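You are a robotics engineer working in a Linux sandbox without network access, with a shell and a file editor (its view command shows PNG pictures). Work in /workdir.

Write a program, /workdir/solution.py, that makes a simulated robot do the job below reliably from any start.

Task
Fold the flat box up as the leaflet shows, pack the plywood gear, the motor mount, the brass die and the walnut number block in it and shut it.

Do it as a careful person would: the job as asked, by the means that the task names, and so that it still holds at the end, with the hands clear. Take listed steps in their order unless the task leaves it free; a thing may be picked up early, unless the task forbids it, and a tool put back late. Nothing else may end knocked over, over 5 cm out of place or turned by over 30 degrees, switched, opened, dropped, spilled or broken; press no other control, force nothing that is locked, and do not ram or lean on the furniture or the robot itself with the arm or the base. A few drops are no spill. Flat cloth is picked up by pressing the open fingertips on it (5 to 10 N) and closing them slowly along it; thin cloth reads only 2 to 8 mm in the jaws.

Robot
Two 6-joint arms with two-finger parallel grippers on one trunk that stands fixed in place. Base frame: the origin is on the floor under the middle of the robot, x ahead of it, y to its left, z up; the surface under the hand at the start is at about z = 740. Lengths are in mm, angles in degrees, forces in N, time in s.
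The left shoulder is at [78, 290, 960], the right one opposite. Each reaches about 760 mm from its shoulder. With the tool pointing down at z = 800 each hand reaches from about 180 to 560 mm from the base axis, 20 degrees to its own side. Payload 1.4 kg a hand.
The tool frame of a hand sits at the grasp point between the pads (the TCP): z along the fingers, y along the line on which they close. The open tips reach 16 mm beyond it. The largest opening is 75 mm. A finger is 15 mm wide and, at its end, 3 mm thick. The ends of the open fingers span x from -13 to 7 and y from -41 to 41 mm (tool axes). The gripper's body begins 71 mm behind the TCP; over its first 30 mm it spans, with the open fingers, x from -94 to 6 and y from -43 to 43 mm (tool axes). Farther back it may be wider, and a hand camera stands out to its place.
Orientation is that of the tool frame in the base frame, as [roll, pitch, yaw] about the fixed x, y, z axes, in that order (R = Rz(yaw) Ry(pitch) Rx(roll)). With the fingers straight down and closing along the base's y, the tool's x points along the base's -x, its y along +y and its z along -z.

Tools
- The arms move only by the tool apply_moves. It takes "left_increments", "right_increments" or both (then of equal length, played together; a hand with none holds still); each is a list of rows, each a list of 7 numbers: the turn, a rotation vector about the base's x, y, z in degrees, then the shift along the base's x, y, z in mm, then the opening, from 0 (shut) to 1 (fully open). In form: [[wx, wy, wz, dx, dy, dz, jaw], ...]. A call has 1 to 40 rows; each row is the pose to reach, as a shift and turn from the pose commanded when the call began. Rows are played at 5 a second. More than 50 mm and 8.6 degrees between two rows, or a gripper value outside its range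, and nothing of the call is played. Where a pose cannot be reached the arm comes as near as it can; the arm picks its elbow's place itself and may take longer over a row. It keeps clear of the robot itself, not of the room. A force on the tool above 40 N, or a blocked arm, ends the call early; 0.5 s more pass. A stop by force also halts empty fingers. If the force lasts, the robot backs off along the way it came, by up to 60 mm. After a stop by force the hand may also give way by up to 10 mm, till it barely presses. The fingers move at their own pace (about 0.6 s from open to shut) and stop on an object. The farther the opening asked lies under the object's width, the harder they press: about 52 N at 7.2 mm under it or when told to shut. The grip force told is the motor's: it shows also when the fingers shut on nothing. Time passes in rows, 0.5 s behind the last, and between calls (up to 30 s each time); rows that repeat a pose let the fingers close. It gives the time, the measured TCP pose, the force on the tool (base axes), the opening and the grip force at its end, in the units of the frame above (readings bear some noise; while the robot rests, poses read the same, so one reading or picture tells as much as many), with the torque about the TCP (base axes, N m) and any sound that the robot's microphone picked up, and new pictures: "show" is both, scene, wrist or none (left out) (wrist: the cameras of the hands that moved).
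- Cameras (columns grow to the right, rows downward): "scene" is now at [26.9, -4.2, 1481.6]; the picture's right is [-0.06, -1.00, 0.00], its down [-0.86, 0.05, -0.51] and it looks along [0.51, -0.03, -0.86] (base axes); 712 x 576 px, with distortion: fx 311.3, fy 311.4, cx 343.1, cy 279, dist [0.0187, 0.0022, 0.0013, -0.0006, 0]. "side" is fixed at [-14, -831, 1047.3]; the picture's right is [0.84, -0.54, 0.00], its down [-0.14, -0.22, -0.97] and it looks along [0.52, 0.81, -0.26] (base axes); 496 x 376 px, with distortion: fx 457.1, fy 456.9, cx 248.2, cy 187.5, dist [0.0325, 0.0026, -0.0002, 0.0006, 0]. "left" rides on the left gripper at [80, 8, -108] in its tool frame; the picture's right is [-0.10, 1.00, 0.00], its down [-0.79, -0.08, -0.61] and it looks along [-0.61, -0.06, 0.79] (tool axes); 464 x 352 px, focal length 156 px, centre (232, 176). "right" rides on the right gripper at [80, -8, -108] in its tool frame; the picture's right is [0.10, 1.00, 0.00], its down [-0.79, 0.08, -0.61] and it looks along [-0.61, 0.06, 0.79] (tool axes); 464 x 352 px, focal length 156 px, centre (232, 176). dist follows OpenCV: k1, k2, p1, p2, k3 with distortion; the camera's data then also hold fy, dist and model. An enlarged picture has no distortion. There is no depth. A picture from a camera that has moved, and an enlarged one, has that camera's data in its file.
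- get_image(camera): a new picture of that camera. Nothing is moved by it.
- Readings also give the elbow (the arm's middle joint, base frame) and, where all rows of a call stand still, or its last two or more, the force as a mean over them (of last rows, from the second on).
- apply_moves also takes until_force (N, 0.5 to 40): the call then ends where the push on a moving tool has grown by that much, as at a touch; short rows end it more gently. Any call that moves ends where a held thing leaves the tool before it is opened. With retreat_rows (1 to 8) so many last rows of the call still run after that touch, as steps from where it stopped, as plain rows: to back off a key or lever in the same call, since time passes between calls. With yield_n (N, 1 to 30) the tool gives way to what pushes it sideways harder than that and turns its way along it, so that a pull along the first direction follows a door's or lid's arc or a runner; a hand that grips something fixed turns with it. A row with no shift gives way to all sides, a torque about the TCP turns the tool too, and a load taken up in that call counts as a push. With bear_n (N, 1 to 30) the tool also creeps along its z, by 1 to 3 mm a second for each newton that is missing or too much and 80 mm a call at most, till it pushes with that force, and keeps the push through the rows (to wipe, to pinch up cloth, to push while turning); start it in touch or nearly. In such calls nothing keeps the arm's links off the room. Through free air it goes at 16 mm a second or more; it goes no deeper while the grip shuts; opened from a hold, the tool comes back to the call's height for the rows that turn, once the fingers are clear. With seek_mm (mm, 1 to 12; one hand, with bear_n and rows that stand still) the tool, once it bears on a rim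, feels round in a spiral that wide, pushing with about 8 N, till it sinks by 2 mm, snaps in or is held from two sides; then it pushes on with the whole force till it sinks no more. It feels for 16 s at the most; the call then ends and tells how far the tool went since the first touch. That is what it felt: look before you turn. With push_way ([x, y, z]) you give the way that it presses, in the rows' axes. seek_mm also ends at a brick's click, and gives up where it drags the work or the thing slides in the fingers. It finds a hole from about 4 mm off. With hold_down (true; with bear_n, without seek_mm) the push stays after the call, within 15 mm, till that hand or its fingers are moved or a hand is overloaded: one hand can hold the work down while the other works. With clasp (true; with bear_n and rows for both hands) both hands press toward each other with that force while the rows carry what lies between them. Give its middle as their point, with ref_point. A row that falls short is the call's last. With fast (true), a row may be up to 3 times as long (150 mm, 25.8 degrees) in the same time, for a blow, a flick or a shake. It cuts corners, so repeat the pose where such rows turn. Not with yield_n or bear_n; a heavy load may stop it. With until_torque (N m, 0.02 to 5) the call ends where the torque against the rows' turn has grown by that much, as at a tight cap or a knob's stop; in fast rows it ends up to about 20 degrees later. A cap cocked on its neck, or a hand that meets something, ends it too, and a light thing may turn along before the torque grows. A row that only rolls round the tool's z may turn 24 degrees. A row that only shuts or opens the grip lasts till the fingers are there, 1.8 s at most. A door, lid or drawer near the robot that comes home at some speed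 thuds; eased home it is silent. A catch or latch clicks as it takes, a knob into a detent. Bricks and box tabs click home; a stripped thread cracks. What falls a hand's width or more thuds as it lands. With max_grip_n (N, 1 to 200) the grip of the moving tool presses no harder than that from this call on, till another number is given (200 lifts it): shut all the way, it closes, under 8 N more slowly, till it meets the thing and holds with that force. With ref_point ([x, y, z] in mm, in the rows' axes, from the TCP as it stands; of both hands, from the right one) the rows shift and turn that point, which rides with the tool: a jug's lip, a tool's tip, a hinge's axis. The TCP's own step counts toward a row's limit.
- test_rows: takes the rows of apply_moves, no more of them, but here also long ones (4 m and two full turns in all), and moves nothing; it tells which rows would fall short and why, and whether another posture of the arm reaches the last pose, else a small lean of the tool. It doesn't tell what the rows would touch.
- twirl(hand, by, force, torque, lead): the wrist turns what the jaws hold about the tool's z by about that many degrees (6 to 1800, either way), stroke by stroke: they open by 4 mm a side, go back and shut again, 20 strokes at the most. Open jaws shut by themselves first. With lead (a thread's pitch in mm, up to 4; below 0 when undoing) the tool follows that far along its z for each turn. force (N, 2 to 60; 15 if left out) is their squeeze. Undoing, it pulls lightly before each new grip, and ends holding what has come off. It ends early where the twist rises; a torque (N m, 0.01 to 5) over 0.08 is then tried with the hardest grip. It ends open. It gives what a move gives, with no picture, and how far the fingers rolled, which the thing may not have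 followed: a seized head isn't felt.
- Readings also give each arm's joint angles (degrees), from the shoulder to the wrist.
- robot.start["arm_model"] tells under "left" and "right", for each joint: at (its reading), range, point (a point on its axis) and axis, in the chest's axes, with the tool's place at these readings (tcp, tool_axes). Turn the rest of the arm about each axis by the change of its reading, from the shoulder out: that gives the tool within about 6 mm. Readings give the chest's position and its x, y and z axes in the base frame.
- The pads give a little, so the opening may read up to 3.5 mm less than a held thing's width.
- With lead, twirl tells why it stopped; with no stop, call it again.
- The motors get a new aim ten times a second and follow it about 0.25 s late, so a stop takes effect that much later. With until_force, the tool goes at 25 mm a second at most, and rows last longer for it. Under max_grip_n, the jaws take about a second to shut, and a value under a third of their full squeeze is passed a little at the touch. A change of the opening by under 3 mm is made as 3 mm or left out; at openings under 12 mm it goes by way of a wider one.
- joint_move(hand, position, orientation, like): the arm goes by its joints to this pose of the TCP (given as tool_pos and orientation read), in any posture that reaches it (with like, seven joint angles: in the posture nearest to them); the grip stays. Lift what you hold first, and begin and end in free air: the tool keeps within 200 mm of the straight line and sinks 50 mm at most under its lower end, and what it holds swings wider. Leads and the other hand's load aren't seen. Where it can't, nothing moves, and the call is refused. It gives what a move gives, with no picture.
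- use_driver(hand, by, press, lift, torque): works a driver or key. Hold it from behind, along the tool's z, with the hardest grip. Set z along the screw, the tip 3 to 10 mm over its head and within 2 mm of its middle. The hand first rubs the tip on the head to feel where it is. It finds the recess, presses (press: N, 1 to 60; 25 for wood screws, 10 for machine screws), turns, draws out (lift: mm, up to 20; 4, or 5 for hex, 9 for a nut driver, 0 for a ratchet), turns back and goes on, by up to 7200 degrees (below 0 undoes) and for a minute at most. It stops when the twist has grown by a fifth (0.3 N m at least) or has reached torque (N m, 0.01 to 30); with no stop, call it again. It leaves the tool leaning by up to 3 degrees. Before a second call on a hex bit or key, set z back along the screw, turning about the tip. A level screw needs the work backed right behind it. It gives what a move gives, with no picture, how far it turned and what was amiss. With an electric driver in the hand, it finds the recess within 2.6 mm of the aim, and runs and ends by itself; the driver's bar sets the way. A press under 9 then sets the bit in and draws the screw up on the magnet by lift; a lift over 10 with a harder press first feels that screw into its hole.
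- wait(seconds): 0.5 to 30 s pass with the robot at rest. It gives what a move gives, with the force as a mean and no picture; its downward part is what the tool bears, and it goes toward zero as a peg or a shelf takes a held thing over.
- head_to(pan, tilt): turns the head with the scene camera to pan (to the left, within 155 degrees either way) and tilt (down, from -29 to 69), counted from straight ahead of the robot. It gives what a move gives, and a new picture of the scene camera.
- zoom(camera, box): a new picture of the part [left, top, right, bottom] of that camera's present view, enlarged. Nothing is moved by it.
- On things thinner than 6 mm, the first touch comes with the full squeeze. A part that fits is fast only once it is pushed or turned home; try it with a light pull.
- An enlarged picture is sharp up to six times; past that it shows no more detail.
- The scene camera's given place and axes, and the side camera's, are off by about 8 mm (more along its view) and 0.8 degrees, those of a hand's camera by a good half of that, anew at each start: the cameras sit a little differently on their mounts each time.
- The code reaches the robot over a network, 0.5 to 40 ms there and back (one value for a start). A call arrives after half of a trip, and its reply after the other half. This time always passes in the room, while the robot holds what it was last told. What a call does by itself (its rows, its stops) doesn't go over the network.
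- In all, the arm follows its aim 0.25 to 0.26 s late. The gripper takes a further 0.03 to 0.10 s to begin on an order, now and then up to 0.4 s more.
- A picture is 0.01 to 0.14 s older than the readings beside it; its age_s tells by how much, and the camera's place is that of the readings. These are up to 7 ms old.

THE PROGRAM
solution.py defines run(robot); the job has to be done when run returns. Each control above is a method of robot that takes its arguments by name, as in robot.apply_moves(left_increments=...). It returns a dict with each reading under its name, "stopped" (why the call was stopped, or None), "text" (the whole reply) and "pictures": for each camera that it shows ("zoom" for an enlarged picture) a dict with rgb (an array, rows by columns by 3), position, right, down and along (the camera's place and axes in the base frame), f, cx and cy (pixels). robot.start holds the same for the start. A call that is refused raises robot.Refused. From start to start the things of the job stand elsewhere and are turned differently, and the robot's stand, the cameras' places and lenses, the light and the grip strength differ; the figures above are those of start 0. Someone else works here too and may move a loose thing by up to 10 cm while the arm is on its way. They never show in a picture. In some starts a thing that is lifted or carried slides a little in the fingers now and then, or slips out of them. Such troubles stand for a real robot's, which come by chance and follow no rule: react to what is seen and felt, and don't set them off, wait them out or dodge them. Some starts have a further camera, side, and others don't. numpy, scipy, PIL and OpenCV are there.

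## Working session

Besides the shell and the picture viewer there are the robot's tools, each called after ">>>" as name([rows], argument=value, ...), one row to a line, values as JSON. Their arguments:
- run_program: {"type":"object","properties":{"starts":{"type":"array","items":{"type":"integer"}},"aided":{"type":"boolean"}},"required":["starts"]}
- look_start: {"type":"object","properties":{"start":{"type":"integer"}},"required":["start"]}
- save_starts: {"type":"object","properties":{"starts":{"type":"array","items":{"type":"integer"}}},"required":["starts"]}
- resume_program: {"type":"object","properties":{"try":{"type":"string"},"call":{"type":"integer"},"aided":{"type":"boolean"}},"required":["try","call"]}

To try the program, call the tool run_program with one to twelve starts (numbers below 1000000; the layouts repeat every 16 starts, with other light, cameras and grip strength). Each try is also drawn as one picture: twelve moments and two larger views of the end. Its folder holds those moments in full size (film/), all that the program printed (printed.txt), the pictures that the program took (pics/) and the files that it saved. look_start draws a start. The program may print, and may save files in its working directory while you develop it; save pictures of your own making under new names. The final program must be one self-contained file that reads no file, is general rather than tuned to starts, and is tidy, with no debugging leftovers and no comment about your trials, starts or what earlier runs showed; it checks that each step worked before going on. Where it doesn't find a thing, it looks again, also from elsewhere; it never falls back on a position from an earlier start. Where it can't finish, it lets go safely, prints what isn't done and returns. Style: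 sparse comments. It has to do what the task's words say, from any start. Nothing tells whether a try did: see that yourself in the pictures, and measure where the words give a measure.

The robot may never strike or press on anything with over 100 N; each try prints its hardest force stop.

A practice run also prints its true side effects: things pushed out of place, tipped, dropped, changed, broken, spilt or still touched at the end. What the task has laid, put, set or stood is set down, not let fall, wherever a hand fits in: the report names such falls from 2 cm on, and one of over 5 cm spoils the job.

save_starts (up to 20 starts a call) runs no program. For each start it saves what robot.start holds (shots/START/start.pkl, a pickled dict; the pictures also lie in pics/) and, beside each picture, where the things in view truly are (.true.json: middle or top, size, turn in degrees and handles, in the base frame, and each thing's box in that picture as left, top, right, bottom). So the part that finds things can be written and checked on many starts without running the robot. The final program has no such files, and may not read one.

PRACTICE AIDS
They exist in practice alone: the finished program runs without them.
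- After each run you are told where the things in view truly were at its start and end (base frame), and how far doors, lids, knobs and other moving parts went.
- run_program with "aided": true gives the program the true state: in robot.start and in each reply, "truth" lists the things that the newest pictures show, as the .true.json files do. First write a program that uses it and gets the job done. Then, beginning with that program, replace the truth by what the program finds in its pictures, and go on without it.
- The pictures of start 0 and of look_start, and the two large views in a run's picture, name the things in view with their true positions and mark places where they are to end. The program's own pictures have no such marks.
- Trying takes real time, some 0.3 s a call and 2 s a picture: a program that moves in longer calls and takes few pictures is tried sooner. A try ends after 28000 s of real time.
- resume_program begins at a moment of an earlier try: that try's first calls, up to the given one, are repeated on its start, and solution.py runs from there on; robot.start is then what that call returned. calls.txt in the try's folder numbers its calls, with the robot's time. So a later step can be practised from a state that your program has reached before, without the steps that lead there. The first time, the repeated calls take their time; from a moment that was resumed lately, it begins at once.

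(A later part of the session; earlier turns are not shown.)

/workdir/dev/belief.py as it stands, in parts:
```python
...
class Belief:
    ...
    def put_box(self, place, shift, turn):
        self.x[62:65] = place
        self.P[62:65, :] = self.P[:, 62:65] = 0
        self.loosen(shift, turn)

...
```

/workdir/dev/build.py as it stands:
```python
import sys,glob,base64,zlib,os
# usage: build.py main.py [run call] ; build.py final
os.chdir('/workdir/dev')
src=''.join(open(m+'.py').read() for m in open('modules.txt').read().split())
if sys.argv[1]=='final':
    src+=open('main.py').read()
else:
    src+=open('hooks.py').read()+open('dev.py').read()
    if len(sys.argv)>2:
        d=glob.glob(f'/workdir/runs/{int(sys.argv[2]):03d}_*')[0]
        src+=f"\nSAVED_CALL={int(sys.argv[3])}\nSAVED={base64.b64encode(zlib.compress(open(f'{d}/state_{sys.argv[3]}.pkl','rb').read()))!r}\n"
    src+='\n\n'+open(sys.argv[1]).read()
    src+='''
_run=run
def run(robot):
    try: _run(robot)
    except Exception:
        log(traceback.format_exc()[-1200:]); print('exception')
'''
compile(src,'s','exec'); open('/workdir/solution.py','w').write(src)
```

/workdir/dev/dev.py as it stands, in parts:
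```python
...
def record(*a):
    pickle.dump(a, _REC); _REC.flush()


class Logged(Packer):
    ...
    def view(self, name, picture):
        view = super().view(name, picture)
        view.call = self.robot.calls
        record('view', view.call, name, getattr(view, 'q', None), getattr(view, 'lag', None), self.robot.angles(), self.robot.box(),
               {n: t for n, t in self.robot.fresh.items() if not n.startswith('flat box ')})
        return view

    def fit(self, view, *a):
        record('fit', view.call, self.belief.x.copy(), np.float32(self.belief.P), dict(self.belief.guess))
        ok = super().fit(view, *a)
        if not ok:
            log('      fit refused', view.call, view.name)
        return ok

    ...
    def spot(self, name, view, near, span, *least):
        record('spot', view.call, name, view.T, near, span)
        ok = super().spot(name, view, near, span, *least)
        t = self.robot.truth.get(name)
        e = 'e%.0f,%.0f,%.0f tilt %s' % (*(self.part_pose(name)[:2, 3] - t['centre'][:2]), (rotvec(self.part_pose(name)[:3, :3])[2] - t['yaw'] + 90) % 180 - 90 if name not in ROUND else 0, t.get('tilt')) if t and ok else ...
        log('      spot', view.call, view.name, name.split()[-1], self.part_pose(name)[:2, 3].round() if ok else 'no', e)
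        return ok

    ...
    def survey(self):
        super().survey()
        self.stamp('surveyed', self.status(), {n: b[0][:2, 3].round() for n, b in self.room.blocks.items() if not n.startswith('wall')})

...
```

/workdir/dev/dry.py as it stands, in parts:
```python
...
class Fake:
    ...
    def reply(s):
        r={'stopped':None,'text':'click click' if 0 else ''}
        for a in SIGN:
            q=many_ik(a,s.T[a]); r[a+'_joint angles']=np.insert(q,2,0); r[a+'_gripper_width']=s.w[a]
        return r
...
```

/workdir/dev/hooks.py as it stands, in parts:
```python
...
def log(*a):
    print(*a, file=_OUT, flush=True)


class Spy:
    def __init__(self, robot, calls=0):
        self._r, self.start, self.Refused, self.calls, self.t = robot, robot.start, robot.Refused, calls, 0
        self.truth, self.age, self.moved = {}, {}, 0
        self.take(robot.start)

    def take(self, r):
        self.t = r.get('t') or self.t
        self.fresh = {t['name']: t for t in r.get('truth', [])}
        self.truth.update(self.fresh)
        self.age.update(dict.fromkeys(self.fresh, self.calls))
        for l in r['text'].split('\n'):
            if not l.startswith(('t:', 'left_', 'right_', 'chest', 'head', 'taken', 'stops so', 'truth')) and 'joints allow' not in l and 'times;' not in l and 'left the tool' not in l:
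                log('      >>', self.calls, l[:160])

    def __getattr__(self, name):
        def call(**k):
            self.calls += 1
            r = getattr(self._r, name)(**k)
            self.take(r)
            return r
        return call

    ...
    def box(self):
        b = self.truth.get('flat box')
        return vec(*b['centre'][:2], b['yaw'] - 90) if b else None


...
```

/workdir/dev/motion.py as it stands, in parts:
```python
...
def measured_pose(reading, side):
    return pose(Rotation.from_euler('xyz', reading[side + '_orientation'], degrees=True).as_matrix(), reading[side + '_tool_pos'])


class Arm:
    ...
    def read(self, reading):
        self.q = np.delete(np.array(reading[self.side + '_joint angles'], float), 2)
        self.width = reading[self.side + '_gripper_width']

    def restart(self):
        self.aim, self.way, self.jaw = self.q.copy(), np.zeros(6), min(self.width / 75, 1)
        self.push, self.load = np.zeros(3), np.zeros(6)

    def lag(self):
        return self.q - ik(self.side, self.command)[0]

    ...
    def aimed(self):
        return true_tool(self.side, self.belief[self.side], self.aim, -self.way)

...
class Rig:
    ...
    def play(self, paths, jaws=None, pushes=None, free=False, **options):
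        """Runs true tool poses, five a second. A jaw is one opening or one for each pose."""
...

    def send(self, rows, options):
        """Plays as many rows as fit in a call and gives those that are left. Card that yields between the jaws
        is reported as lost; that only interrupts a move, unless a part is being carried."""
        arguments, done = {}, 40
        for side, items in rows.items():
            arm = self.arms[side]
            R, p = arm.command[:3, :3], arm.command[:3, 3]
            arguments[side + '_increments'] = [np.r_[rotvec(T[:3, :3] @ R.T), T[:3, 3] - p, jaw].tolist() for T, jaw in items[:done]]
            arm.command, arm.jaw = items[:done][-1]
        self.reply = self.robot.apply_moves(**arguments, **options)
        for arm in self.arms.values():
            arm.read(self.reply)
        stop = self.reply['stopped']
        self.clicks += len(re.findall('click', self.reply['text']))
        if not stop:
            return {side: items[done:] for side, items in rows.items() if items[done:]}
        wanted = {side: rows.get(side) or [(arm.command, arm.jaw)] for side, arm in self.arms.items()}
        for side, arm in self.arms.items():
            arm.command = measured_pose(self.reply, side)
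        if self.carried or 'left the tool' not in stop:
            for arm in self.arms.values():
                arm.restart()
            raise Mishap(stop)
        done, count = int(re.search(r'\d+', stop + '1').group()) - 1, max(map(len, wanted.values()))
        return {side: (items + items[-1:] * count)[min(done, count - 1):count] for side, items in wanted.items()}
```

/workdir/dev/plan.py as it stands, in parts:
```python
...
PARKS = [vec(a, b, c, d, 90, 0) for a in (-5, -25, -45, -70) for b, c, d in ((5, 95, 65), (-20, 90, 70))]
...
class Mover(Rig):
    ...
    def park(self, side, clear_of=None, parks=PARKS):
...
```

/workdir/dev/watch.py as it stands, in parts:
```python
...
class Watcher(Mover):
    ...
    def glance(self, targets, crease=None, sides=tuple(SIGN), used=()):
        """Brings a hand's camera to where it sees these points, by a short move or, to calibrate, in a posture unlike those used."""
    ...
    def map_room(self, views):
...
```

>>> run_program(starts=[24,30,22], aided=true)

```text
start 24: the program ran to its end; ended at 230 s after 83 calls; force stops 0; side effects: none; picture: runs/059_start24/film.png
truly, at the start (base frame, mm): flat box middle [261.0, 62.0, 741.0], turned -172.0 degrees; plywood gear middle [343.0, 376.0, 749.0], turned -27.0 degrees; flat box inside top [262.0, 61.0, 743.0], turned -172.0 degrees; motor mount middle [551.0, 526.0, 748.0], turned 84.0 degrees; brass die middle [356.0, 568.0, 748.0], turned -124.0 degrees; walnut number block middle [534.0, 392.0, 749.0], turned -13.0 degrees; flat box back wall middle [276.0, -44.0, 741.0], turned to -0.0 degrees (shut 90.0, open 0.0); flat box left side middle [372.0, 77.0, 741.0], turned to 0.0 degrees (shut 90.0, open 0.0); flat box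 right side middle [150.0, 47.0, 741.0], turned to -0.0 degrees (shut 90.0, open 0.0); flat box inner wall middle [239.0, 225.0, 741.0], turned to -0.0 degrees (shut 90.0, open 0.0); flat box left back ear middle [387.0, -28.0, 741.0], turned to 0.0 degrees (shut 90.0, open 0.0); flat box right back ear middle [165.0, -59.0, 741.0], turned to 0.0 degrees (shut 90.0, open 0.0); flat box front wall middle [247.0, 169.0, 741.0], turned to -0.0 degrees (shut 90.0, open 0.0); flat box wall top middle [243.0, 197.0, 741.0], turned to -0.0 degrees (shut 90.0, open 0.0); flat box left front ear middle [358.0, 184.0, 741.0], turned to -0.0 degrees (shut 90.0, open 0.0); flat box lid middle [290.0, -145.0, 741.0], turned to 0.0 degrees (shut 90.0, open 0.0)
truly, at the end (base frame, mm): flat box middle [257.0, 60.0, 741.0], turned -172.0 degrees; plywood gear middle [343.0, 376.0, 749.0], turned -27.0 degrees; flat box inside top [257.0, 58.0, 743.0], turned -172.0 degrees; motor mount middle [551.0, 526.0, 748.0], turned 84.0 degrees; brass die middle [356.0, 568.0, 748.0], turned -124.0 degrees; walnut number block middle [534.0, 392.0, 749.0], turned -13.0 degrees; flat box left side middle [362.0, 74.0, 758.0], turned to 39.9 degrees (shut 90.0, open 0.0); flat box left back ear middle [376.0, -31.0, 758.0], turned to 0.1 degrees (shut 90.0, open 0.0); flat box left front ear middle [347.0, 181.0, 758.0], turned to 0.1 degrees (shut 90.0, open 0.0); flat box back wall middle [271.0, -46.0, 742.0], turned to 0.1 degrees (shut 90.0, open 0.0); flat box front wall middle [242.0, 166.0, 742.0], turned to 0.3 degrees (shut 90.0, open 0.0); flat box wall top middle [238.0, 195.0, 742.0], turned to -0.1 degrees (shut 90.0, open 0.0); flat box inner wall middle [235.0, 223.0, 742.0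], turned to -0.0 degrees (shut 90.0, open 0.0); flat box left lid wing middle [386.0, -137.0, 742.0], turned to 0.4 degrees (shut 90.0, open 0.0); flat box right side middle [146.0, 45.0, 741.0], turned to -0.0 degrees (shut 90.0, open 0.0); flat box lid middle [285.0, -147.0, 742.0], turned to -0.1 degrees (shut 90.0, open 0.0)
truly, parts that move: flat box back wall turns from 90 (shut) to 0 (open) degrees: -0 at the start, -0 to 0.3 on the way, 0.1 at the end; flat box left side turns from 90 (shut) to 0 (open) degrees: 0 at the start, 0 to 81.7 on the way, 39.9 at the end; flat box right side turns from 90 (shut) to 0 (open) degrees: -0 at the start, -0.1 to -0 on the way, -0 at the end; flat box inner wall turns from 90 (shut) to 0 (open) degrees: -0 at the start, -0 to -0 on the way, -0 at the end; flat box left back ear turns from 90 (shut) to 0 (open) degrees: 0 at the start, 0 to 0.1 on the way, 0.1 at the end; flat box right back ear turns from 90 (shut) to 0 (open) degrees: 0 at the start, 0 to 0.2 on the way, 0.2 at the end; flat box front wall turns from 90 (shut) to 0 (open) degrees: -0 at the start, -0 to 0.4 on the way, 0.3 at the end; flat box wall top turns from 90 (shut) to 0 (open) degrees: -0 at the start, -0.1 to -0 on the way, -0.1 at the end
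exception

start 30: the program ran to its end; ended at 268 s after 129 calls; force stops 0; side effects: none; picture: runs/059_start30/film.png
truly, at the start (base frame, mm): flat box middle [325.0, -154.0, 741.0], turned 123.0 degrees; plywood gear middle [702.0, 155.0, 749.0], turned 101.0 degrees; flat box inside top [324.0, -155.0, 743.0], turned 123.0 degrees; motor mount middle [558.0, -33.0, 748.0], turned 109.0 degrees; brass die middle [504.0, 60.0, 748.0], turned 18.0 degrees; walnut number block middle [713.0, -9.0, 749.0], turned 27.0 degrees; flat box back wall middle [236.0, -213.0, 741.0], turned to -0.0 degrees (shut 90.0, open 0.0); flat box right side middle [264.0, -60.0, 741.0], turned to -0.0 degrees (shut 90.0, open 0.0); flat box right back ear middle [175.0, -119.0, 741.0], turned to 0.0 degrees (shut 90.0, open 0.0); flat box front wall middle [415.0, -96.0, 741.0], turned to -0.0 degrees (shut 90.0, open 0.0); flat box left side middle [387.0, -248.0, 741.0], turned to 0.0 degrees (shut 90.0, open 0.0); flat box left back ear middle [297.0, -306.0, 741.0], turned to 0.0 degrees (shut 90.0, open 0.0); flat box wall top middle [439.0, -80.0, 741.0], turned to -0.0 degrees (shut 90.0, open 0.0); flat box right front ear middle [354.0, -2.0, 741.0], turned to -0.0 degrees (shut 90.0, open 0.0); flat box left front ear middle [477.0, -189.0, 741.0], turned to -0.0 degrees (shut 90.0, open 0.0); flat box inner wall middle [463.0, -64.0, 741.0], turned to -0.0 degrees (shut 90.0, open 0.0)
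truly, at the end (base frame, mm): flat box middle [325.0, -154.0, 741.0], turned 123.0 degrees; plywood gear middle [702.0, 155.0, 749.0], turned 101.0 degrees; flat box inside top [324.0, -155.0, 743.0], turned 123.0 degrees; motor mount middle [558.0, -33.0, 748.0], turned 109.0 degrees; brass die middle [504.0, 60.0, 748.0], turned 18.0 degrees; walnut number block middle [713.0, -9.0, 749.0], turned 27.0 degrees; box leaflet middle [613.0, -401.0, 873.0], turned -134.0 degrees; flat box left front ear middle [477.0, -189.0, 741.0], turned to -0.0 degrees (shut 90.0, open 0.0); flat box left side middle [387.0, -248.0, 741.0], turned to 0.0 degrees (shut 90.0, open 0.0); flat box left back ear middle [297.0, -306.0, 741.0], turned to 0.0 degrees (shut 90.0, open 0.0); flat box front wall middle [415.0, -96.0, 741.0], turned to -0.0 degrees (shut 90.0, open 0.0); flat box wall top middle [439.0, -80.0, 741.0], turned to -0.0 degrees (shut 90.0, open 0.0); flat box inner wall middle [463.0, -64.0, 741.0], turned to -0.0 degrees (shut 90.0, open 0.0); flat box back wall middle [236.0, -213.0, 741.0], turned to -0.0 degrees (shut 90.0, open 0.0); flat box left lid wing middle [203.0, -356.0, 741.0], turned to 0.0 degrees (shut 90.0, open 0.0); carriage middle [594.0, 163.0, 754.0], turned -124.0 degrees
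truly, parts that move: flat box back wall turns from 90 (shut) to 0 (open) degrees: -0 at the start, -0 to -0 on the way, -0 at the end; flat box right side turns from 90 (shut) to 0 (open) degrees: -0 at the start, -0 to -0 on the way, -0 at the end; flat box right back ear turns from 90 (shut) to 0 (open) degrees: 0 at the start, 0 to 0 on the way, 0 at the end; flat box front wall turns from 90 (shut) to 0 (open) degrees: -0 at the start, -0 to -0 on the way, -0 at the end; flat box left side turns from 90 (shut) to 0 (open) degrees: 0 at the start, 0 to 0 on the way, 0 at the end; flat box left back ear turns from 90 (shut) to 0 (open) degrees: 0 at the start, 0 to 0 on the way, 0 at the end; flat box wall top turns from 90 (shut) to 0 (open) degrees: -0 at the start, -0 to -0 on the way, -0 at the end; flat box right front ear turns from 90 (shut) to 0 (open) degrees: -0 at the start, -0 to -0 on the way, -0 at the end
exception

start 22: the program ran to its end; ended at 273 s after 112 calls; force stops 4, the hardest at 51 N; side effects: none; picture: runs/059_start22/film.png
truly, at the start (base frame, mm): flat box middle [341.0, -128.0, 741.0], turned 126.0 degrees; plywood gear middle [436.0, 114.0, 749.0], turned -122.0 degrees; flat box inside top [340.0, -129.0, 743.0], turned 126.0 degrees; motor mount middle [688.0, 167.0, 748.0], turned 15.0 degrees; brass die middle [526.0, 166.0, 748.0], turned 120.0 degrees; walnut number block middle [611.0, 50.0, 749.0], turned 145.0 degrees; flat box right side middle [276.0, -37.0, 741.0], turned to 0.0 degrees (shut 90.0, open 0.0); flat box right back ear middle [190.0, -99.0, 741.0], turned to 0.0 degrees (shut 90.0, open 0.0); flat box right front ear middle [364.0, 25.0, 741.0], turned to -0.0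 degrees (shut 90.0, open 0.0); flat box back wall middle [254.0, -191.0, 741.0], turned to -0.0 degrees (shut 90.0, open 0.0); flat box right lid wing middle [109.0, -169.0, 741.0], turned to 0.0 degrees (shut 90.0, open 0.0); flat box front wall middle [429.0, -66.0, 741.0], turned to -0.0 degrees (shut 90.0, open 0.0); flat box lid middle [171.0, -250.0, 741.0], turned to 0.0 degrees (shut 90.0, open 0.0); flat box left side middle [407.0, -220.0, 741.0], turned to 0.0 degrees (shut 90.0, open 0.0); flat box wall top middle [452.0, -49.0, 741.0], turned to -0.0 degrees (shut 90.0, open 0.0); flat box left back ear middle [320.0, -281.0, 741.0], turned to 0.0 degrees (shut 90.0, open 0.0)
truly, at the end (base frame, mm): flat box middle [341.0, -128.0, 741.0], turned 126.0 degrees; plywood gear middle [436.0, 114.0, 749.0], turned -122.0 degrees; flat box inside top [340.0, -129.0, 743.0], turned 126.0 degrees; motor mount middle [688.0, 167.0, 748.0], turned 15.0 degrees; brass die middle [526.0, 166.0, 748.0], turned 120.0 degrees; walnut number block middle [611.0, 50.0, 749.0], turned 145.0 degrees; flat box right front ear middle [364.0, 25.0, 741.0], turned to -0.0 degrees (shut 90.0, open 0.0); carriage middle [594.0, 233.0, 754.0], turned -124.0 degrees; flat box right side middle [276.0, -37.0, 741.0], turned to 0.0 degrees (shut 90.0, open 0.0); flat box inner wall middle [475.0, -33.0, 741.0], turned to -0.0 degrees (shut 90.0, open 0.0); flat box wall top middle [452.0, -49.0, 741.0], turned to -0.0 degrees (shut 90.0, open 0.0); flat box front wall middle [429.0, -66.0, 741.0], turned to -0.0 degrees (shut 90.0, open 0.0); flat box right back ear middle [190.0, -99.0, 741.0], turned to 0.0 degrees (shut 90.0, open 0.0)
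truly, parts that move: flat box right side turns from 90 (shut) to 0 (open) degrees: 0 at the start, 0 to 0 on the way, 0 at the end; flat box right back ear turns from 90 (shut) to 0 (open) degrees: 0 at the start, 0 to 0 on the way, 0 at the end; flat box right front ear turns from 90 (shut) to 0 (open) degrees: -0 at the start, -0 to -0 on the way, -0 at the end; flat box back wall turns from 90 (shut) to 0 (open) degrees: -0 at the start, -0 to -0 on the way, -0 at the end; flat box right lid wing turns from 90 (shut) to 0 (open) degrees: 0 at the start, 0 to 0 on the way, 0 at the end; flat box front wall turns from 90 (shut) to 0 (open) degrees: -0 at the start, -0 to -0 on the way, -0 at the end; flat box lid turns from 90 (shut) to 0 (open) degrees: 0 at the start, 0 to 0 on the way, 0 at the end; flat box left side turns from 90 (shut) to 0 (open) degrees: 0 at the start, 0 to 0 on the way, 0 at the end
exception
```

```bash
cd /workdir/runs; for d in 059_*  06[01]_*; do echo "#### $d"; cut -c1-220 $d/log.txt | head -90; done
```

```text
#### 059_start22
      locate True [ 349.2 -133.4   35.8] [ 341. -128.   36.]
      spot 0 scene gear [442. 108.] e6,-6,0 tilt 0
      spot 0 scene mount [692. 162.] e4,-5,1 tilt 0
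      spot 0 scene die [532. 160.] e6,-6,0 tilt 0
      spot 0 scene block [618.  46.] e7,-4,1 tilt 0
      spot 3 scene gear [441. 112.] e5,-2,0 tilt 0
      spot 3 scene mount [692. 164.] e4,-3,-1 tilt 0
      spot 3 scene die [532. 163.] e6,-3,0 tilt 0
      spot 3 scene block [616.  48.] e5,-2,1 tilt 0
      >> 14 right hand out of reach, approached as far as the arm can: row 8 (row 8: the arm would meet the robot's body; short by 8.0 mm and 8.0 degrees)
      >> 20 right hand out of reach, approached as far as the arm can: row 9 (row 9: joint 6 at its end (1 is at the shoulder); short by 5.0 mm and 1.0 degrees)
      >> 22 right hand out of reach, approached as far as the arm can: row 6 (row 6: joint 6 at its end (1 is at the shoulder); short by 10.0 mm and 1.0 degrees)
      spot 24 scene gear [435. 110.] e-1,-4,0 tilt 0
      spot 24 scene mount [685. 161.] e-3,-6,-1 tilt 0
      spot 24 scene die [525. 161.] e-1,-5,0 tilt 0
      spot 24 scene block [609.  46.] e-2,-4,1 tilt 0
      >> 26 right hand out of reach, approached as far as the arm can: row 12 (row 12: joint 4 at its end (1 is at the shoulder); short by 10.0 mm and 2.0 degrees)
      >> 39 left hand out of reach, approached as far as the arm can: row 13 (row 13: the arm would meet the robot's body; short by 8.0 mm and 3.0 degrees)
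      >> 39 the left forearm leant on something, up to 7 N
      spot 45 scene gear [438. 108.] e2,-6,0 tilt 0
      spot 45 scene mount [689. 158.] e1,-9,-1 tilt 0
      spot 45 scene die [529. 159.] e3,-7,0 tilt 0
      spot 45 scene block [612.  43.] e1,-7,-1 tilt 0
[46 t112 w194] surveyed box 341,-131,35 e-0,-3,-1.2 | s+ 5/0! {'leaflet': array([ 486., -304.]), 'plywood gear': array([438., 108.]), 'motor mount': array([689., 158.]), 'brass die': array([529., 159.]), 'walnut number b
[46 t112 w194] relocate
    places 45s [(195, 19), (195, 19), (191, 19), (190, 19)]
[47 t112 w287] transfer plywood gear right 7 5 False
      >> 49 right hand out of reach, approached as far as the arm can: row 5 (row 5: joint 4 at its end (1 is at the shoulder); short by 20.0 mm and 3.0 degrees)
      spot 50 right gear no 
      spot 51 scene gear [438. 108.] e2,-6,0 tilt 0
    MISHAP the plywood gear is not in the jaws ['transfer']
    m53 g0 box 341,-132,35 e-0,-4,-1.1 | s+ 1/0
      spot 56 scene gear [438. 109.] e2,-5,0 tilt 0
    s56
[56 t161 w331] transfer plywood gear right 7 5 False
      >> 57 right hand out of reach, approached as far as the arm can: row 3 (row 3: joint 4 at its end (1 is at the shoulder); short by 29.0 mm and 1.0 degrees)
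      spot 58 right gear [435. 109.] e-1,-5,0 tilt 0
    MISHAP the plywood gear is not in the jaws ['transfer']
      >> 61 right hand out of reach, approached as far as the arm can: row 10 (row 10: joint 4 at its end (1 is at the shoulder); short by 40.0 mm and 2.0 degrees)
      >> 61 stopped in row 11 (right hand): the force on the tool passed its limit at 51 N (the readings are from after the stop); the commanded pose is now the measured on
    m61 g0 box 340,-132,35 e-1,-4,-1.2 | 
      spot 64 scene gear [438. 108.] e2,-6,0 tilt 0
    s64
[64 t174 w356] transfer plywood gear right 7 5 False
      spot 67 right gear no 
      spot 68 scene gear [437. 108.] e1,-6,0 tilt 0
    MISHAP the plywood gear is not in the jaws ['transfer']
      >> 71 right hand out of reach, approached as far as the arm can: row 3 (row 3: the arm would meet the robot's body; short by 8.0 mm and 4.0 degrees)
      >> 72 right hand out of reach, approached as far as the arm can: row 1 (row 1: the arm would meet the robot's body; short by 48.0 mm and 4.0 degrees)
    m72 g0 box 340,-132,35 e-1,-4,-1.1 | 
      spot 75 scene gear [438. 108.] e2,-6,0 tilt 0
    s75
[75 t201 w397] transfer plywood gear right 7 5 False
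      >> 76 stopped in row 3 (right hand): the force on the tool passed its limit at 40 N (the readings are from after the stop); the commanded pose is now the measured one
    MISHAP stopped in row 3 (right hand): the force on the tool passed its limit at 40 N (the readings are from after the stop); the commanded pose is now the me ['transfer', 'close_in', 'go', '<lambda>', 'try_go', 'play
      >> 77 right hand out of reach, approached as far as the arm can: row 1 (row 1: the arm would meet the robot's body; short by 13.0 mm and 8.0 degrees)
      >> 78 right hand out of reach, approached as far as the arm can: row 1 (row 1: the arm would meet the robot's body; short by 34.0 mm and 4.0 degrees)
    m78 g0 box 340,-132,35 e-1,-4,-1.2 | 
    s81
[81 t208 w414] transfer plywood gear right 7 5 False
      >> 82 stopped in row 4 (right hand): the force on the tool passed its limit at 40 N (the readings are from after the stop); the commanded pose is now the measured one
    MISHAP stopped in row 4 (right hand): the force on the tool passed its limit at 40 N (the readings are from after the stop); the commanded pose is now the me ['transfer', 'close_in', 'go', '<lambda>', 'try_go', 'play
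    m84 g0 box 340,-132,35 e-1,-4,-1.2 | 
    s87
[87 t219 w432] transfer plywood gear right 7 5 False
      spot 89 right gear no 
      spot 90 scene gear no 
    MISHAP the plywood gear is not where it was ['transfer', 'close_in']
    m90 g0 box 340,-132,35 e-1,-4,-1.2 | 
      spot 93 scene gear no 
      spot 96 scene gear [438. 108.] e2,-6,0 tilt 0
    s96
[96 t242 w462] transfer plywood gear right 7 5 False
      spot 99 right gear [435. 115.] e-1,1,0 tilt 0
    MISHAP the plywood gear is not in the jaws ['transfer']
      >> 102 right hand out of reach, approached as far as the arm can: row 2 (row 2: the arm would meet the robot's body; short by 6.0 mm and 2.0 degrees)
      >> 103 right hand out of reach, approached as far as the arm can: row 1 (row 1: the arm would meet the robot's body; short by 35.0 mm and 3.0 degrees)
    m103 g0 box 340,-132,35 e-1,-4,-1.1 | 
      spot 106 scene gear [438. 109.] e2,-5,0 tilt 0
    s106
[106 t262 w496] transfer plywood gear right 7 5 False
      >> 107 stopped in row 4 (right hand): the force on the tool passed its limit at 40 N (the readings are from after the stop); the commanded pose is now the measured one
    MISHAP stopped in row 4 (right hand): the force on the tool passed its limit at 40 N (the readings are from after the stop); the commanded pose is now the me ['transfer', 'close_in', 'go', '<lambda>', 'try_go', 'play
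      >> 109 right hand out of reach, approached as far as the arm can: row 3 (row 3: the arm would meet the robot's body; short by 31.0 mm and 2.0 degrees)
    m109 g0 box 340,-132,35 e-1,-4,-1.1 | 
    s112
[112 t270 w512] transfer plywood gear right 7 5 False
  super().relocate()
    ~~~~~~~~~~~~~~~~^^
  File "solution.py", line 2230, in relocate
#### 059_start24
      locate True [241.1  79.1  97.2] [ 261.   62. -262.]
      spot 0 scene gear [326. 392.] e-17,16,0 tilt 0
      spot 0 scene mount [535. 538.] e-16,12,0 tilt 0
      spot 0 scene die [341. 583.] e-15,15,0 tilt 0
      spot 0 scene block [517. 406.] e-17,14,-1 tilt 0
      spot 3 scene gear [336. 380.] e-7,4,0 tilt 0
      spot 3 scene mount [544. 527.] e-7,1,0 tilt 0
      spot 3 scene die [351. 571.] e-5,3,0 tilt 0
      spot 3 scene block [527. 395.] e-7,3,-1 tilt 0
      >> 20 right hand out of reach, approached as far as the arm can: row 8 (row 8: the arm would meet the robot's body; short by 4.0 mm and 2.0 degrees)
      spot 24 scene gear [335. 377.] e-8,1,0 tilt 0
      spot 24 scene mount [543. 525.] e-8,-1,0 tilt 0
      spot 24 scene die [349. 568.] e-7,0,0 tilt 0
      spot 24 scene block [526. 393.] e-8,1,1 tilt 0
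      spot 46 scene gear [338. 377.] e-5,1,0 tilt 0
      spot 46 scene mount [546. 525.] e-5,-1,0 tilt 0
      spot 46 scene die [352. 568.] e-4,0,0 tilt 0
      spot 46 scene block [529. 392.] e-5,0,1 tilt 0
[47 t120 w197] surveyed box 256,64,98 e-5,2,-0.3 |  {'leaflet': array([570., 113.]), 'plywood gear': array([338., 377.]), 'motor mount': array([546., 525.]), 'brass die': array([352., 568.]), 'walnut number block': array
[47 t120 w197] relocate
    places 45s [(200, 19), (196, 19), (192, 19), (192, 19)]
[48 t120 w288] s47 carry [380. -60.] 80.0 right 15 27
      >> 50 right hand out of reach, approached as far as the arm can: row 23 (row 23: the arm can't take that pose from this posture; short by 37.0 mm and 6.0 degrees)
      >> 53 right hand out of reach, approached as far as the arm can: row 5 (row 5: the arm can't take that pose from this posture; short by 7.0 mm and 1.0 degrees)
      >> 54 right hand out of reach, approached as far as the arm can: row 4 (row 4: the arm can't take that pose from this posture; short by 8.0 mm and 1.0 degrees)
      fit refused 55 right
      locate True [256.4  64.   97.7] [ 261.   62. -262.]
    m54 g0 box 256,64,98 e-5,2,-0.2 | 
[58 t176 w350] s57 ('prise', 'side-') left 16 16
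    m63 g0 box 254,63,98 e-6,1,-0.2 | s- 7/10
[66 t196 w382] s65 ('prise', 'side-') left 16 16
    m71 g0 box 253,62,98 e-6,1,-0.4 | s- 24/26
[74 t211 w415] s73 ('prise', 'side-') left 16 16
    m79 g0 box 251,62,98 e-6,2,-0.2 | s- 39/40
[82 t226 w446] no way for [('prise', 'side+'), ('bend', 'side-')]
[82 t226 w446] relocate
    places 43s [(189, 18), (186, 18), (186, 18), (182, 18)]
[83 t226 w507] s82 carry [380. -60.] 80.0 right 15 27
Traceback (most recent call last):
  File "solution.py", line 2492, in run
    try: _run(robot)
         ~~~~^^^^^^^
  File "solution.py", line 2488, in run
    staged(Logged(Spy(robot)))
    ~~~~~~^^^^^^^^^^^^^^^^^^^^
  File "solution.py", line 2475, in staged
    stage()
    ~~~~~^^
  File "solution.py", line 2241, in fold_up
    self.relocate()
    ~~~~~~~~~~~~~^^
  File "solution.py", line 2460, in relocate
    super().relocate()
    ~~~~~~~~~~~~~~~~^^
  File "solution.py", line 2235, in relocate
    return self.attempt(self.carry, {side: (self.belief[side], 5) for side in SIDES if self.belief[side] > 55}, way, goal)
           ~~~~~~~~~~~~^^^^^^^^^^^^^^^^^^^^^^^^^^^^^^^^^^^^^^^^^^^^^^^^^^^^^^^^^^^^^^^^^^^^^^^^^^^^^^^^^^^^^^^^^^^^^^^^^^^
  File "solution.py", line 2428, in attempt
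    self.stamp('s%d' % self.began, *what, way.side, '%.0f' % way.score, '%.0f' % self.score if self.score else '')
    ~~~~~~~~~~^^^^^^^^^^^^^^^^^^^^^^^^^^^^^^^^^^^^^^^^^^^^^^^^^^^^^^^^^^^^^^^^^^^^^^^^^^^^^^^^^^^^^^^^^^^^^^^^^^^^
  File "solution.py", line 2416, in stamp
    raise SystemError('time')
SystemError: time

#### 059_start30
      locate True [ 327.2 -155.2   33.6] [ 325. -154.   33.]
      spot 0 scene gear [698. 156.] e-4,1,0 tilt 0
      spot 0 scene mount [557. -32.] e-1,1,1 tilt 0
      spot 0 scene die [502.  57.] e-2,-3,0 tilt 0
      spot 0 scene block [710. -10.] e-3,-1,5 tilt 0
      spot 3 scene gear [703. 152.] e1,-3,0 tilt 0
      spot 3 scene mount [561. -35.] e3,-2,1 tilt 0
      spot 3 scene die [507.  54.] e3,-6,0 tilt 0
      spot 3 scene block [714. -15.] e1,-6,3 tilt 0
      >> 18 right hand out of reach, approached as far as the arm can: row 4 (row 4: the arm would meet the robot's body; short by 9.0 mm and 4.0 degrees)
      spot 24 scene gear no 
      spot 24 scene mount [556. -33.] e-2,0,1 tilt 0
      spot 24 scene die no 
      spot 24 scene block no 
      spot 3 scene gear [698. 154.] e-4,-1,0 tilt 0
      spot 3 scene die [501.  57.] e-3,-3,0 tilt 0
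      spot 3 scene block [709. -12.] e-4,-3,3 tilt 0
      >> 39 left hand out of reach, approached as far as the arm can: row 16 (row 16: the arm would meet the robot's body; short by 19.0 mm and 7.0 degrees)
      >> 41 left hand out of reach, approached as far as the arm can: row 1 (row 1: the arm would meet the robot's body; short by 8.0 mm and 7.0 degrees)
      spot 45 scene gear [704. 152.] e2,-3,0 tilt 0
      spot 45 scene mount [560. -34.] e2,-1,1 tilt 0
      spot 45 scene die [506.  56.] e2,-4,0 tilt 0
      spot 45 scene block [713. -14.] e0,-5,3 tilt 0
[46 t107 w182] surveyed box 329,-154,33 e4,-0,-0.1 |  {'leaflet': array([ 543., -337.]), 'plywood gear': array([704., 152.]), 'motor mount': array([560., -34.]), 'brass die': array([506.,  56.]), 'walnut number block': a
[46 t107 w182] relocate
    places 38s [(196, 19), (196, 19), (191, 19), (191, 19)]
[47 t107 w263] transfer brass die right 7 5 False
      >> 48 right hand out of reach, approached as far as the arm can: row 25 (row 25: the arm would meet the other arm; short by 19.0 mm and 2.0 degrees)
      spot 49 right die [507.  58.] e3,-2,0 tilt 0
    MISHAP the brass die is not in the jaws ['transfer']
    m51 g0 box 329,-154,33 e4,0,-0.1 | 
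      spot 54 scene die [506.  56.] e2,-4,0 tilt 0
    s54
[54 t156 w309] transfer brass die right 7 5 False
      >> 55 right hand out of reach, approached as far as the arm can: row 1 (row 1: the arm would meet the other arm; short by 41.0 mm and 5.0 degrees)
      spot 56 right die no 
      spot 57 scene die [507.  58.] e3,-2,0 tilt 0
      >> 58 right hand out of reach, approached as far as the arm can: row 3 (row 3: the arm is stretched; short by 32.0 mm and 4.0 degrees)
    MISHAP the brass die is not in the jaws ['transfer']
    m59 g0 box 329,-154,33 e4,0,-0.1 | 
      spot 62 scene die [506.  56.] e2,-4,0 tilt 0
    s62
[62 t164 w326] transfer brass die right 7 5 False
      >> 63 right hand out of reach, approached as far as the arm can: row 4 (row 4: the arm would meet the other arm; short by 35.0 mm and 4.0 degrees)
      spot 64 right die [509.  59.] e5,-1,0 tilt 0
      >> 65 right hand out of reach, approached as far as the arm can: row 4 (row 4: the arm is stretched; short by 6.0 mm and 1.0 degrees)
    MISHAP the brass die is not in the jaws ['transfer']
    m66 g0 box 329,-154,33 e4,0,-0.1 | 
      spot 69 scene die [506.  56.] e2,-4,0 tilt 0
    s69
[69 t173 w342] transfer brass die right 7 5 False
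      >> 70 right hand out of reach, approached as far as the arm can: row 4 (row 4: the arm would meet the other arm; short by 42.0 mm and 5.0 degrees)
      spot 71 right die [508.  62.] e4,2,0 tilt 0
      >> 72 right hand out of reach, approached as far as the arm can: row 5 (row 5: the arm is stretched; short by 20.0 mm and 2.0 degrees)
    MISHAP the brass die is not in the jaws ['transfer']
    m73 g0 box 329,-154,33 e4,0,-0.1 | 
      spot 76 scene die [506.  56.] e2,-4,0 tilt 0
    s76
[76 t181 w359] transfer brass die right 7 5 False
      spot 78 right die [509.  59.] e5,-1,0 tilt 0
      >> 79 right hand out of reach, approached as far as the arm can: row 7 (row 7: the arm is stretched; short by 40.0 mm and 4.0 degrees)
    MISHAP the brass die is not in the jaws ['transfer']
    m80 g0 box 329,-154,33 e4,0,-0.1 | 
      spot 83 scene die [507.  57.] e3,-3,0 tilt 0
    s83
[83 t192 w378] transfer brass die right 7 5 False
      spot 85 right die [506.  61.] e2,1,0 tilt 0
      >> 86 right hand out of reach, approached as far as the arm can: row 7 (row 7: the arm can't take that pose from this posture; short by 28.0 mm and 3.0 degrees)
    MISHAP the brass die is not in the jaws ['transfer']
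    m87 g0 box 329,-154,33 e4,0,-0.1 | 
      spot 90 scene die [506.  56.] e2,-4,0 tilt 0
    s90
[90 t204 w399] transfer brass die right 7 5 False
      spot 92 right die [506.  57.] e2,-3,0 tilt 0
      >> 93 right hand out of reach, approached as far as the arm can: row 8 (row 8: the arm can't take that pose from this posture; short by 34.0 mm and 3.0 degrees)
    MISHAP the brass die is not in the jaws ['transfer']
    m94 g0 box 329,-154,33 e4,0,-0.1 | 
      spot 97 scene die [506.  56.] e2,-4,0 tilt 0
    s97
[97 t215 w420] transfer brass die right 7 5 False
      >> 98 right hand out of reach, approached as far as the arm can: row 4 (row 4: the arm would meet the other arm; short by 7.0 mm and 1.0 degrees)
      spot 99 right die [507.  63.] e3,3,0 tilt 0
      >> 100 right hand out of reach, approached as far as the arm can: row 5 (row 5: the arm can't take that pose from this posture; short by 46.0 mm and 5.0 degrees)
    MISHAP the brass die is not in the jaws ['transfer']
    m101 g0 box 329,-154,33 e4,0,-0.1 | 
      spot 104 scene die [506.  56.] e2,-4,0 tilt 0
    s104
[104 t224 w439] transfer brass die right 7 5 False
      spot 106 right die [505.  55.] e1,-5,0 tilt 0
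      >> 107 right hand out of reach, approached as far as the arm can: row 9 (row 9: the arm can't take that pose from this posture; short by 40.0 mm and 4.0 degrees)
#### 06[01]_*cut: '06[01]_*/log.txt': No such file or directory
```

```bash
cd /workdir/dev; python3 - <<'EOF'
s=open('hooks.py').read()
s=s.replace('''            r = getattr(self._r, name)(**k)
            self.take(r)
''','''            r = getattr(self._r, name)(**k)
            record('call', self.calls, name, k, {a: b for a, b in r.items() if a not in ('pictures', 'truth')}, self.before)
            self.take(r)
''')
s=s.replace("self.truth, self.age, self.moved = {}, {}, 0","self.truth, self.age, self.before = {}, {}, None")
s=s.replace("log('      >>', self.calls, l[:160])","log('      >>', self.calls, re.sub(r'out of reach, approached as far as the arm can|\\(the readings.*|\\(1 is at the shoulder\\)', '', l)[:200])")
open('hooks.py','w').write(s)
s=open('dev.py').read()
s=s.replace('''    def fit(self, view, *a):''','''    def send(self, rows, options):
        self.robot.before = {side: arm.command for side, arm in self.arms.items()}
        return super().send(rows, options)

    def fit(self, view, *a):''')
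s=s.replace("{n: b[0][:2, 3].round() for n, b in self.room.blocks.items() if not n.startswith('wall')}","' '.join('%s %.0f,%.0f' % (n.split()[-1], *b[0][:2, 3]) for n, b in self.room.blocks.items() if not n.startswith('wall'))")
s=s.replace('''        log('      spot', view.call,''','''        if not self.tries: return ok
        log('      spot', view.call,''')
open('dev.py','w').write(s)
EOF
cat > e1.py <<'EOF'
def run(robot):
    w = Logged(Spy(robot))
    w.picture = lambda name: w.wide
    w.fit = lambda *a: True
    w.belief.put_box(w.robot.box(), 1, 1)
    w.map_room([w.wide])
    for side in ('left', 'right'):
        w.park(side, parks=PARKS[::-1])
    spots = np.array([(u, v, 0) for u in (-200, -100, 0, 80, 150) for v in (-70, 0, 70)])
    for side in ('right', 'left', 'right', 'left'):
        used = []
        for _ in range(22):
            try:
                if w.glance(spots, sides=[side], used=used[-8:]):
                    arm = w.arms[side]
                    used.append(arm.q)
                    if 'out of reach' in w.reply['text']:
                        log(w.reply['text'][:600] if len(used) < 6 else '')
                        log('lag', arm.lag(), 'q', arm.q)
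                        T = measured_pose(w.reply, side)
                        w.play({side: [arm.aimed()] * 2}); log('again', arm.lag())
                        try:
                            r = w.robot.joint_move(hand=side, position=w.reply[side + '_tool_pos'], orientation=w.reply[side + '_orientation'])
                            arm.command = measured_pose(w.reply, side); arm.read(r); log('after jm', arm.lag(), r['t'] - w.reply['t']); arm.restart()
                        except robot.Refused as e: log('refused', e)
            except Mishap as e:
                log('mishap', e)
EOF
python3 build.py e1.py; cat /tmp/dry_a.txt /tmp/dry_b.txt
```

```text
== 14 [ 325. -154.   33.]
   places 29s [(197, 19), (196, 19), (196, 19), (192, 19)]
   dieL10>(520,182) mountR6>(562,-238) gearL-14>(604,266) drR7 drR10 drR11 drR13 blockR-9>(618,-154) CARRYR15(400,-60,80) prR11 beR2 prR12 beR10 prL2 swR31 swR25 swL31 swL23 roL14 prR16 beR14 prR5 beR4 prR16 beR12 liR21 swR21 pkL11/13 pkR5/13 pkL1/8 blockR5>(548,-112) pkR7/4 shR27
   robot 608 s, 213 calls, cpu 75 s
== 4 [ 263. -170.   50.]
   places 73s [(198, 19), (195, 19), (194, 19), (194, 19)]
   ('none of', [('bend', 'wing+')]) 0s 398
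   places 16s [(38, 4), (38, 4), (37, 4), (36, 4)]
   drL4 drL7 drL9 drL10 drL11 drR12 drL12 blockL-8>(548,196) CARRYR16(380,-160,80) prR13 beR3 prR15 beR14 prR4 swR30 swR27 swL31 swL21 roL2 prR16 beR14 prR-10 prR15 beR10 CARRYR16(400,-80,74) beR-6 liR21 swR20 pkL6/11 pkR8/16 pkR2/3 pkR0/6 shR27
   robot 613 s, 197 calls, cpu 150 s
== 0 [368. -81.  68.]
   places 54s [(198, 19), (197, 19), (191, 19), (190, 19)]
   ('none of', [('prise', 'wing+')]) 1s 456
   places 31s [(58, 5), (56, 5), (56, 5), (51, 5)]
   blockL4>(548,210) drR8 drL11 gearL-10>(618,154) drL5 drL9 drL11 drL13 dieL-8>(632,42) drR-1 drR8 drR10 drR12 drR13 drR14 mountR-10>(632,-224) CARRYR15(400,0,74) prR11 beR5 prR10 beR9 prL4 swR30 swR26 swL31 swL22 roL13 prR12 beR7 prR16 beR13 CARRYL16(420,20,68) prR8 beR1 liR16 swR16 pkL8/16 pkL5/9 pkL-6/1 mountR4>(534,-112) pkR-4/11 shR27
   robot 685 s, 235 calls, cpu 174 s
== 1 [308.  12.  58.]
   places 62s [(200, 19), (199, 19), (199, 19), (198, 19)]
   ('none of', [('roll', 'front')]) 2s 189
   places 32s [(112, 10), (109, 10), (109, 10), (108, 10)]
   CARRYR15(380,-60,80) prR8 beR-0 prR13 beR12 prL3 swR26 swR26 swL31 swL23 CARRYL16(380,-60,80) roL18 prR16 beR14 prR10 beR6 prR16 beR13 liR21 swR21 pkL13/13 pkL10/11 pkL-0/10 pkL5/6 shR27
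   robot 513 s, 169 calls, cpu 172 s
== 2 [ 268. -203.   70.]
   places 88s [(191, 19), (130, 12), (90, 9), (59, 5)]
   ('none of', [('prise', 'wing+')]) 1s 371
   places 24s [(55, 5), (53, 5), (52, 5), (51, 5)]
   gearR8>(296,-588) mountR-6>(576,-112) drL11 blockL-11>(604,14) CARRYR15(380,-60,74) prR12 beR6 prR13 beR12 prL3 swR16 swR28 swL31 swL23 roL20 prR14 beR11 prR15 beR12 blockL-8>(422,154) CARRYL16(420,0,74) prR14 beR-2 liR18 swR18 pkR13/14 pkL14/13 pkR-3/10 dieL-7>(240,-84) pkR8/12 shR27
   robot 641 s, 218 calls, cpu 197 s
== 3 [ 339. -207.   57.]
   places 98s [(127, 12), (95, 10), (95, 9), (93, 9)]
   ('none of', [('sweep', 'back_ear+')]) 2s 250
   places 37s [(117, 11), (54, 4), (26, 2), (26, 1)]
== 8 [ 261.   62. -262.]
   places 36s [(196, 19), (196, 19), (192, 19), (192, 19)]
   CARRYR15(380,-60,86) prR5 beR-5 prR12 beR11 prL3 swR31 swR28 swL31 swL26 roL12 prR16 beR14 prR6 beR3 prR16 beR12 liR24 swR21 pkL13/13 pkL9/11 pkL10/6 pkL4/4 shR27
   robot 495 s, 162 calls, cpu 69 s
== 7 [ 292. -309.   25.]
   places 60s [(192, 19), (188, 19), (134, 14), (130, 12)]
   ('none of', [('bend', 'side+')]) 0s 129
   places 71s [(158, 16), (157, 16), (148, 16), (103, 11)]
   ('none of', [('bend', 'side+')]) 0s 139
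   places 71s [(158, 16), (157, 16), (148, 16), (103, 11)]
   ('none of', [('bend', 'side+')]) 0s 146
   places 82s [(158, 16), (157, 16), (148, 16), (103, 11)]
   ('none of', [('bend', 'side+')]) 0s 153
Traceback (most recent call last):
  File "/workdir/dev/dry.py", line 84, in <module>
    w.fold_up(); w.pack(); w.close(); w.leave()
    ~~~~~~~~~^^
  File "pack.py", line 276, in fold_up
    self.relocate()
    ~~~~~~~~~~~~~^^
  File "pack.py", line 261, in relocate
    places = self.best_places()
  File "/workdir/dev/dry.py", line 60, in best_places
    t=time.time(); assert s.tries['relocate']<5; r=super().best_places(); print('   places %.0fs'%(time.time()-t),[(round(a),len(p)) for a,b,p,c in r[:4]],flush=True); return r
                          ^^^^^^^^^^^^^^^^^^^^^
AssertionError

   drR14 mountR-10>(562,-280) drR10 drR12 gearR-9>(324,-574) CARRYR16(360,-100,86) prR-5 prR15 beR14 CARRYR16(360,-80,86) CARRYR16(360,-80,86) CARRYR16(360,-80,86)
   robot 153 s, 51 calls, cpu 303 s
== 9 [ 325. -293.   60.]
   places 117s [(192, 19), (134, 14), (130, 12), (129, 12)]
   ('none of', [('bend', 'side+')]) 0s 128
   places 164s [(157, 16), (103, 11), (96, 9), (96, 9)]
   ('none of', [('bend', 'side+')]) 0s 139
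   places 119s [(157, 16), (103, 11), (96, 9), (96, 9)]
   ('none of', [('bend', 'side+')]) 0s 146
   places 116s [(157, 16), (103, 11), (96, 9), (96, 9)]
   ('none of', [('bend', 'side+')]) 0s 153
Traceback (most recent call last):
  File "/workdir/dev/dry.py", line 84, in <module>
    w.fold_up(); w.pack(); w.close(); w.leave()
    ~~~~~~~~~^^
  File "pack.py", line 276, in fold_up
    self.relocate()
    ~~~~~~~~~~~~~^^
  File "pack.py", line 261, in relocate
    places = self.best_places()
  File "/workdir/dev/dry.py", line 60, in best_places
    t=time.time(); assert s.tries['relocate']<5; r=super().best_places(); print('   places %.0fs'%(time.time()-t),[(round(a),len(p)) for a,b,p,c in r[:4]],flush=True); return r
                          ^^^^^^^^^^^^^^^^^^^^^
AssertionError

   mountR11>(282,-672) dieR9>(590,-196) blockL9>(576,28) CARRYR16(360,-100,86) prR-5 prR15 beR14 CARRYR16(360,-100,86) CARRYR16(360,-100,86) CARRYR16(360,-100,86)
   robot 153 s, 53 calls, cpu 538 s
== 10 [ 323. -173.   48.]
```

>>> run_program(starts=[22], aided=true)

```text
start 22: the program ran to its end; ended at 423 s after 132 calls; force stops 0; side effects: none; picture: runs/060_start22/film.png
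truly, at the start (base frame, mm): flat box middle [341.0, -128.0, 741.0], turned 126.0 degrees; plywood gear middle [436.0, 114.0, 749.0], turned -122.0 degrees; flat box inside top [340.0, -129.0, 743.0], turned 126.0 degrees; motor mount middle [688.0, 167.0, 748.0], turned 15.0 degrees; brass die middle [526.0, 166.0, 748.0], turned 120.0 degrees; walnut number block middle [611.0, 50.0, 749.0], turned 145.0 degrees; flat box right side middle [276.0, -37.0, 741.0], turned to 0.0 degrees (shut 90.0, open 0.0); flat box right back ear middle [190.0, -99.0, 741.0], turned to 0.0 degrees (shut 90.0, open 0.0); flat box right front ear middle [364.0, 25.0, 741.0], turned to -0.0 degrees (shut 90.0, open 0.0); flat box back wall middle [254.0, -191.0, 741.0], turned to -0.0 degrees (shut 90.0, open 0.0); flat box right lid wing middle [109.0, -169.0, 741.0], turned to 0.0 degrees (shut 90.0, open 0.0); flat box front wall middle [429.0, -66.0, 741.0], turned to -0.0 degrees (shut 90.0, open 0.0); flat box lid middle [171.0, -250.0, 741.0], turned to 0.0 degrees (shut 90.0, open 0.0); flat box left side middle [407.0, -220.0, 741.0], turned to 0.0 degrees (shut 90.0, open 0.0); flat box wall top middle [452.0, -49.0, 741.0], turned to -0.0 degrees (shut 90.0, open 0.0); flat box left back ear middle [320.0, -281.0, 741.0], turned to 0.0 degrees (shut 90.0, open 0.0)
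truly, at the end (base frame, mm): flat box middle [341.0, -128.0, 741.0], turned 126.0 degrees; plywood gear middle [436.0, 114.0, 749.0], turned -122.0 degrees; flat box inside top [340.0, -129.0, 743.0], turned 126.0 degrees; motor mount middle [688.0, 167.0, 748.0], turned 15.0 degrees; brass die middle [526.0, 166.0, 748.0], turned 120.0 degrees; walnut number block middle [611.0, 50.0, 749.0], turned 145.0 degrees; flat box left side middle [407.0, -220.0, 741.0], turned to 0.0 degrees (shut 90.0, open 0.0); flat box left front ear middle [494.0, -157.0, 741.0], turned to -0.0 degrees (shut 90.0, open 0.0); flat box front wall middle [429.0, -66.0, 741.0], turned to -0.0 degrees (shut 90.0, open 0.0); box leaflet middle [559.0, -383.0, 873.0], turned -137.0 degrees; flat box wall top middle [452.0, -49.0, 741.0], turned to -0.0 degrees (shut 90.0, open 0.0); flat box left back ear middle [320.0, -281.0, 741.0], turned to 0.0 degrees (shut 90.0, open 0.0); flat box inner wall middle [475.0, -33.0, 741.0], turned to -0.0 degrees (shut 90.0, open 0.0); flat box right side middle [276.0, -37.0, 741.0], turned to 0.0 degrees (shut 90.0, open 0.0); flat box back wall middle [254.0, -191.0, 741.0], turned to -0.0 degrees (shut 90.0, open 0.0); flat box right back ear middle [190.0, -99.0, 741.0], turned to 0.0 degrees (shut 90.0, open 0.0)
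truly, parts that move: flat box right side turns from 90 (shut) to 0 (open) degrees: 0 at the start, 0 to 0 on the way, 0 at the end; flat box right back ear turns from 90 (shut) to 0 (open) degrees: 0 at the start, 0 to 0 on the way, 0 at the end; flat box right front ear turns from 90 (shut) to 0 (open) degrees: -0 at the start, -0 to -0 on the way, -0 at the end; flat box back wall turns from 90 (shut) to 0 (open) degrees: -0 at the start, -0 to -0 on the way, -0 at the end; flat box right lid wing turns from 90 (shut) to 0 (open) degrees: 0 at the start, 0 to 0 on the way, 0 at the end; flat box front wall turns from 90 (shut) to 0 (open) degrees: -0 at the start, -0 to -0 on the way, -0 at the end; flat box lid turns from 90 (shut) to 0 (open) degrees: 0 at the start, 0 to 0 on the way, 0 at the end; flat box left side turns from 90 (shut) to 0 (open) degrees: 0 at the start, 0 to 0 on the way, 0 at the end
```

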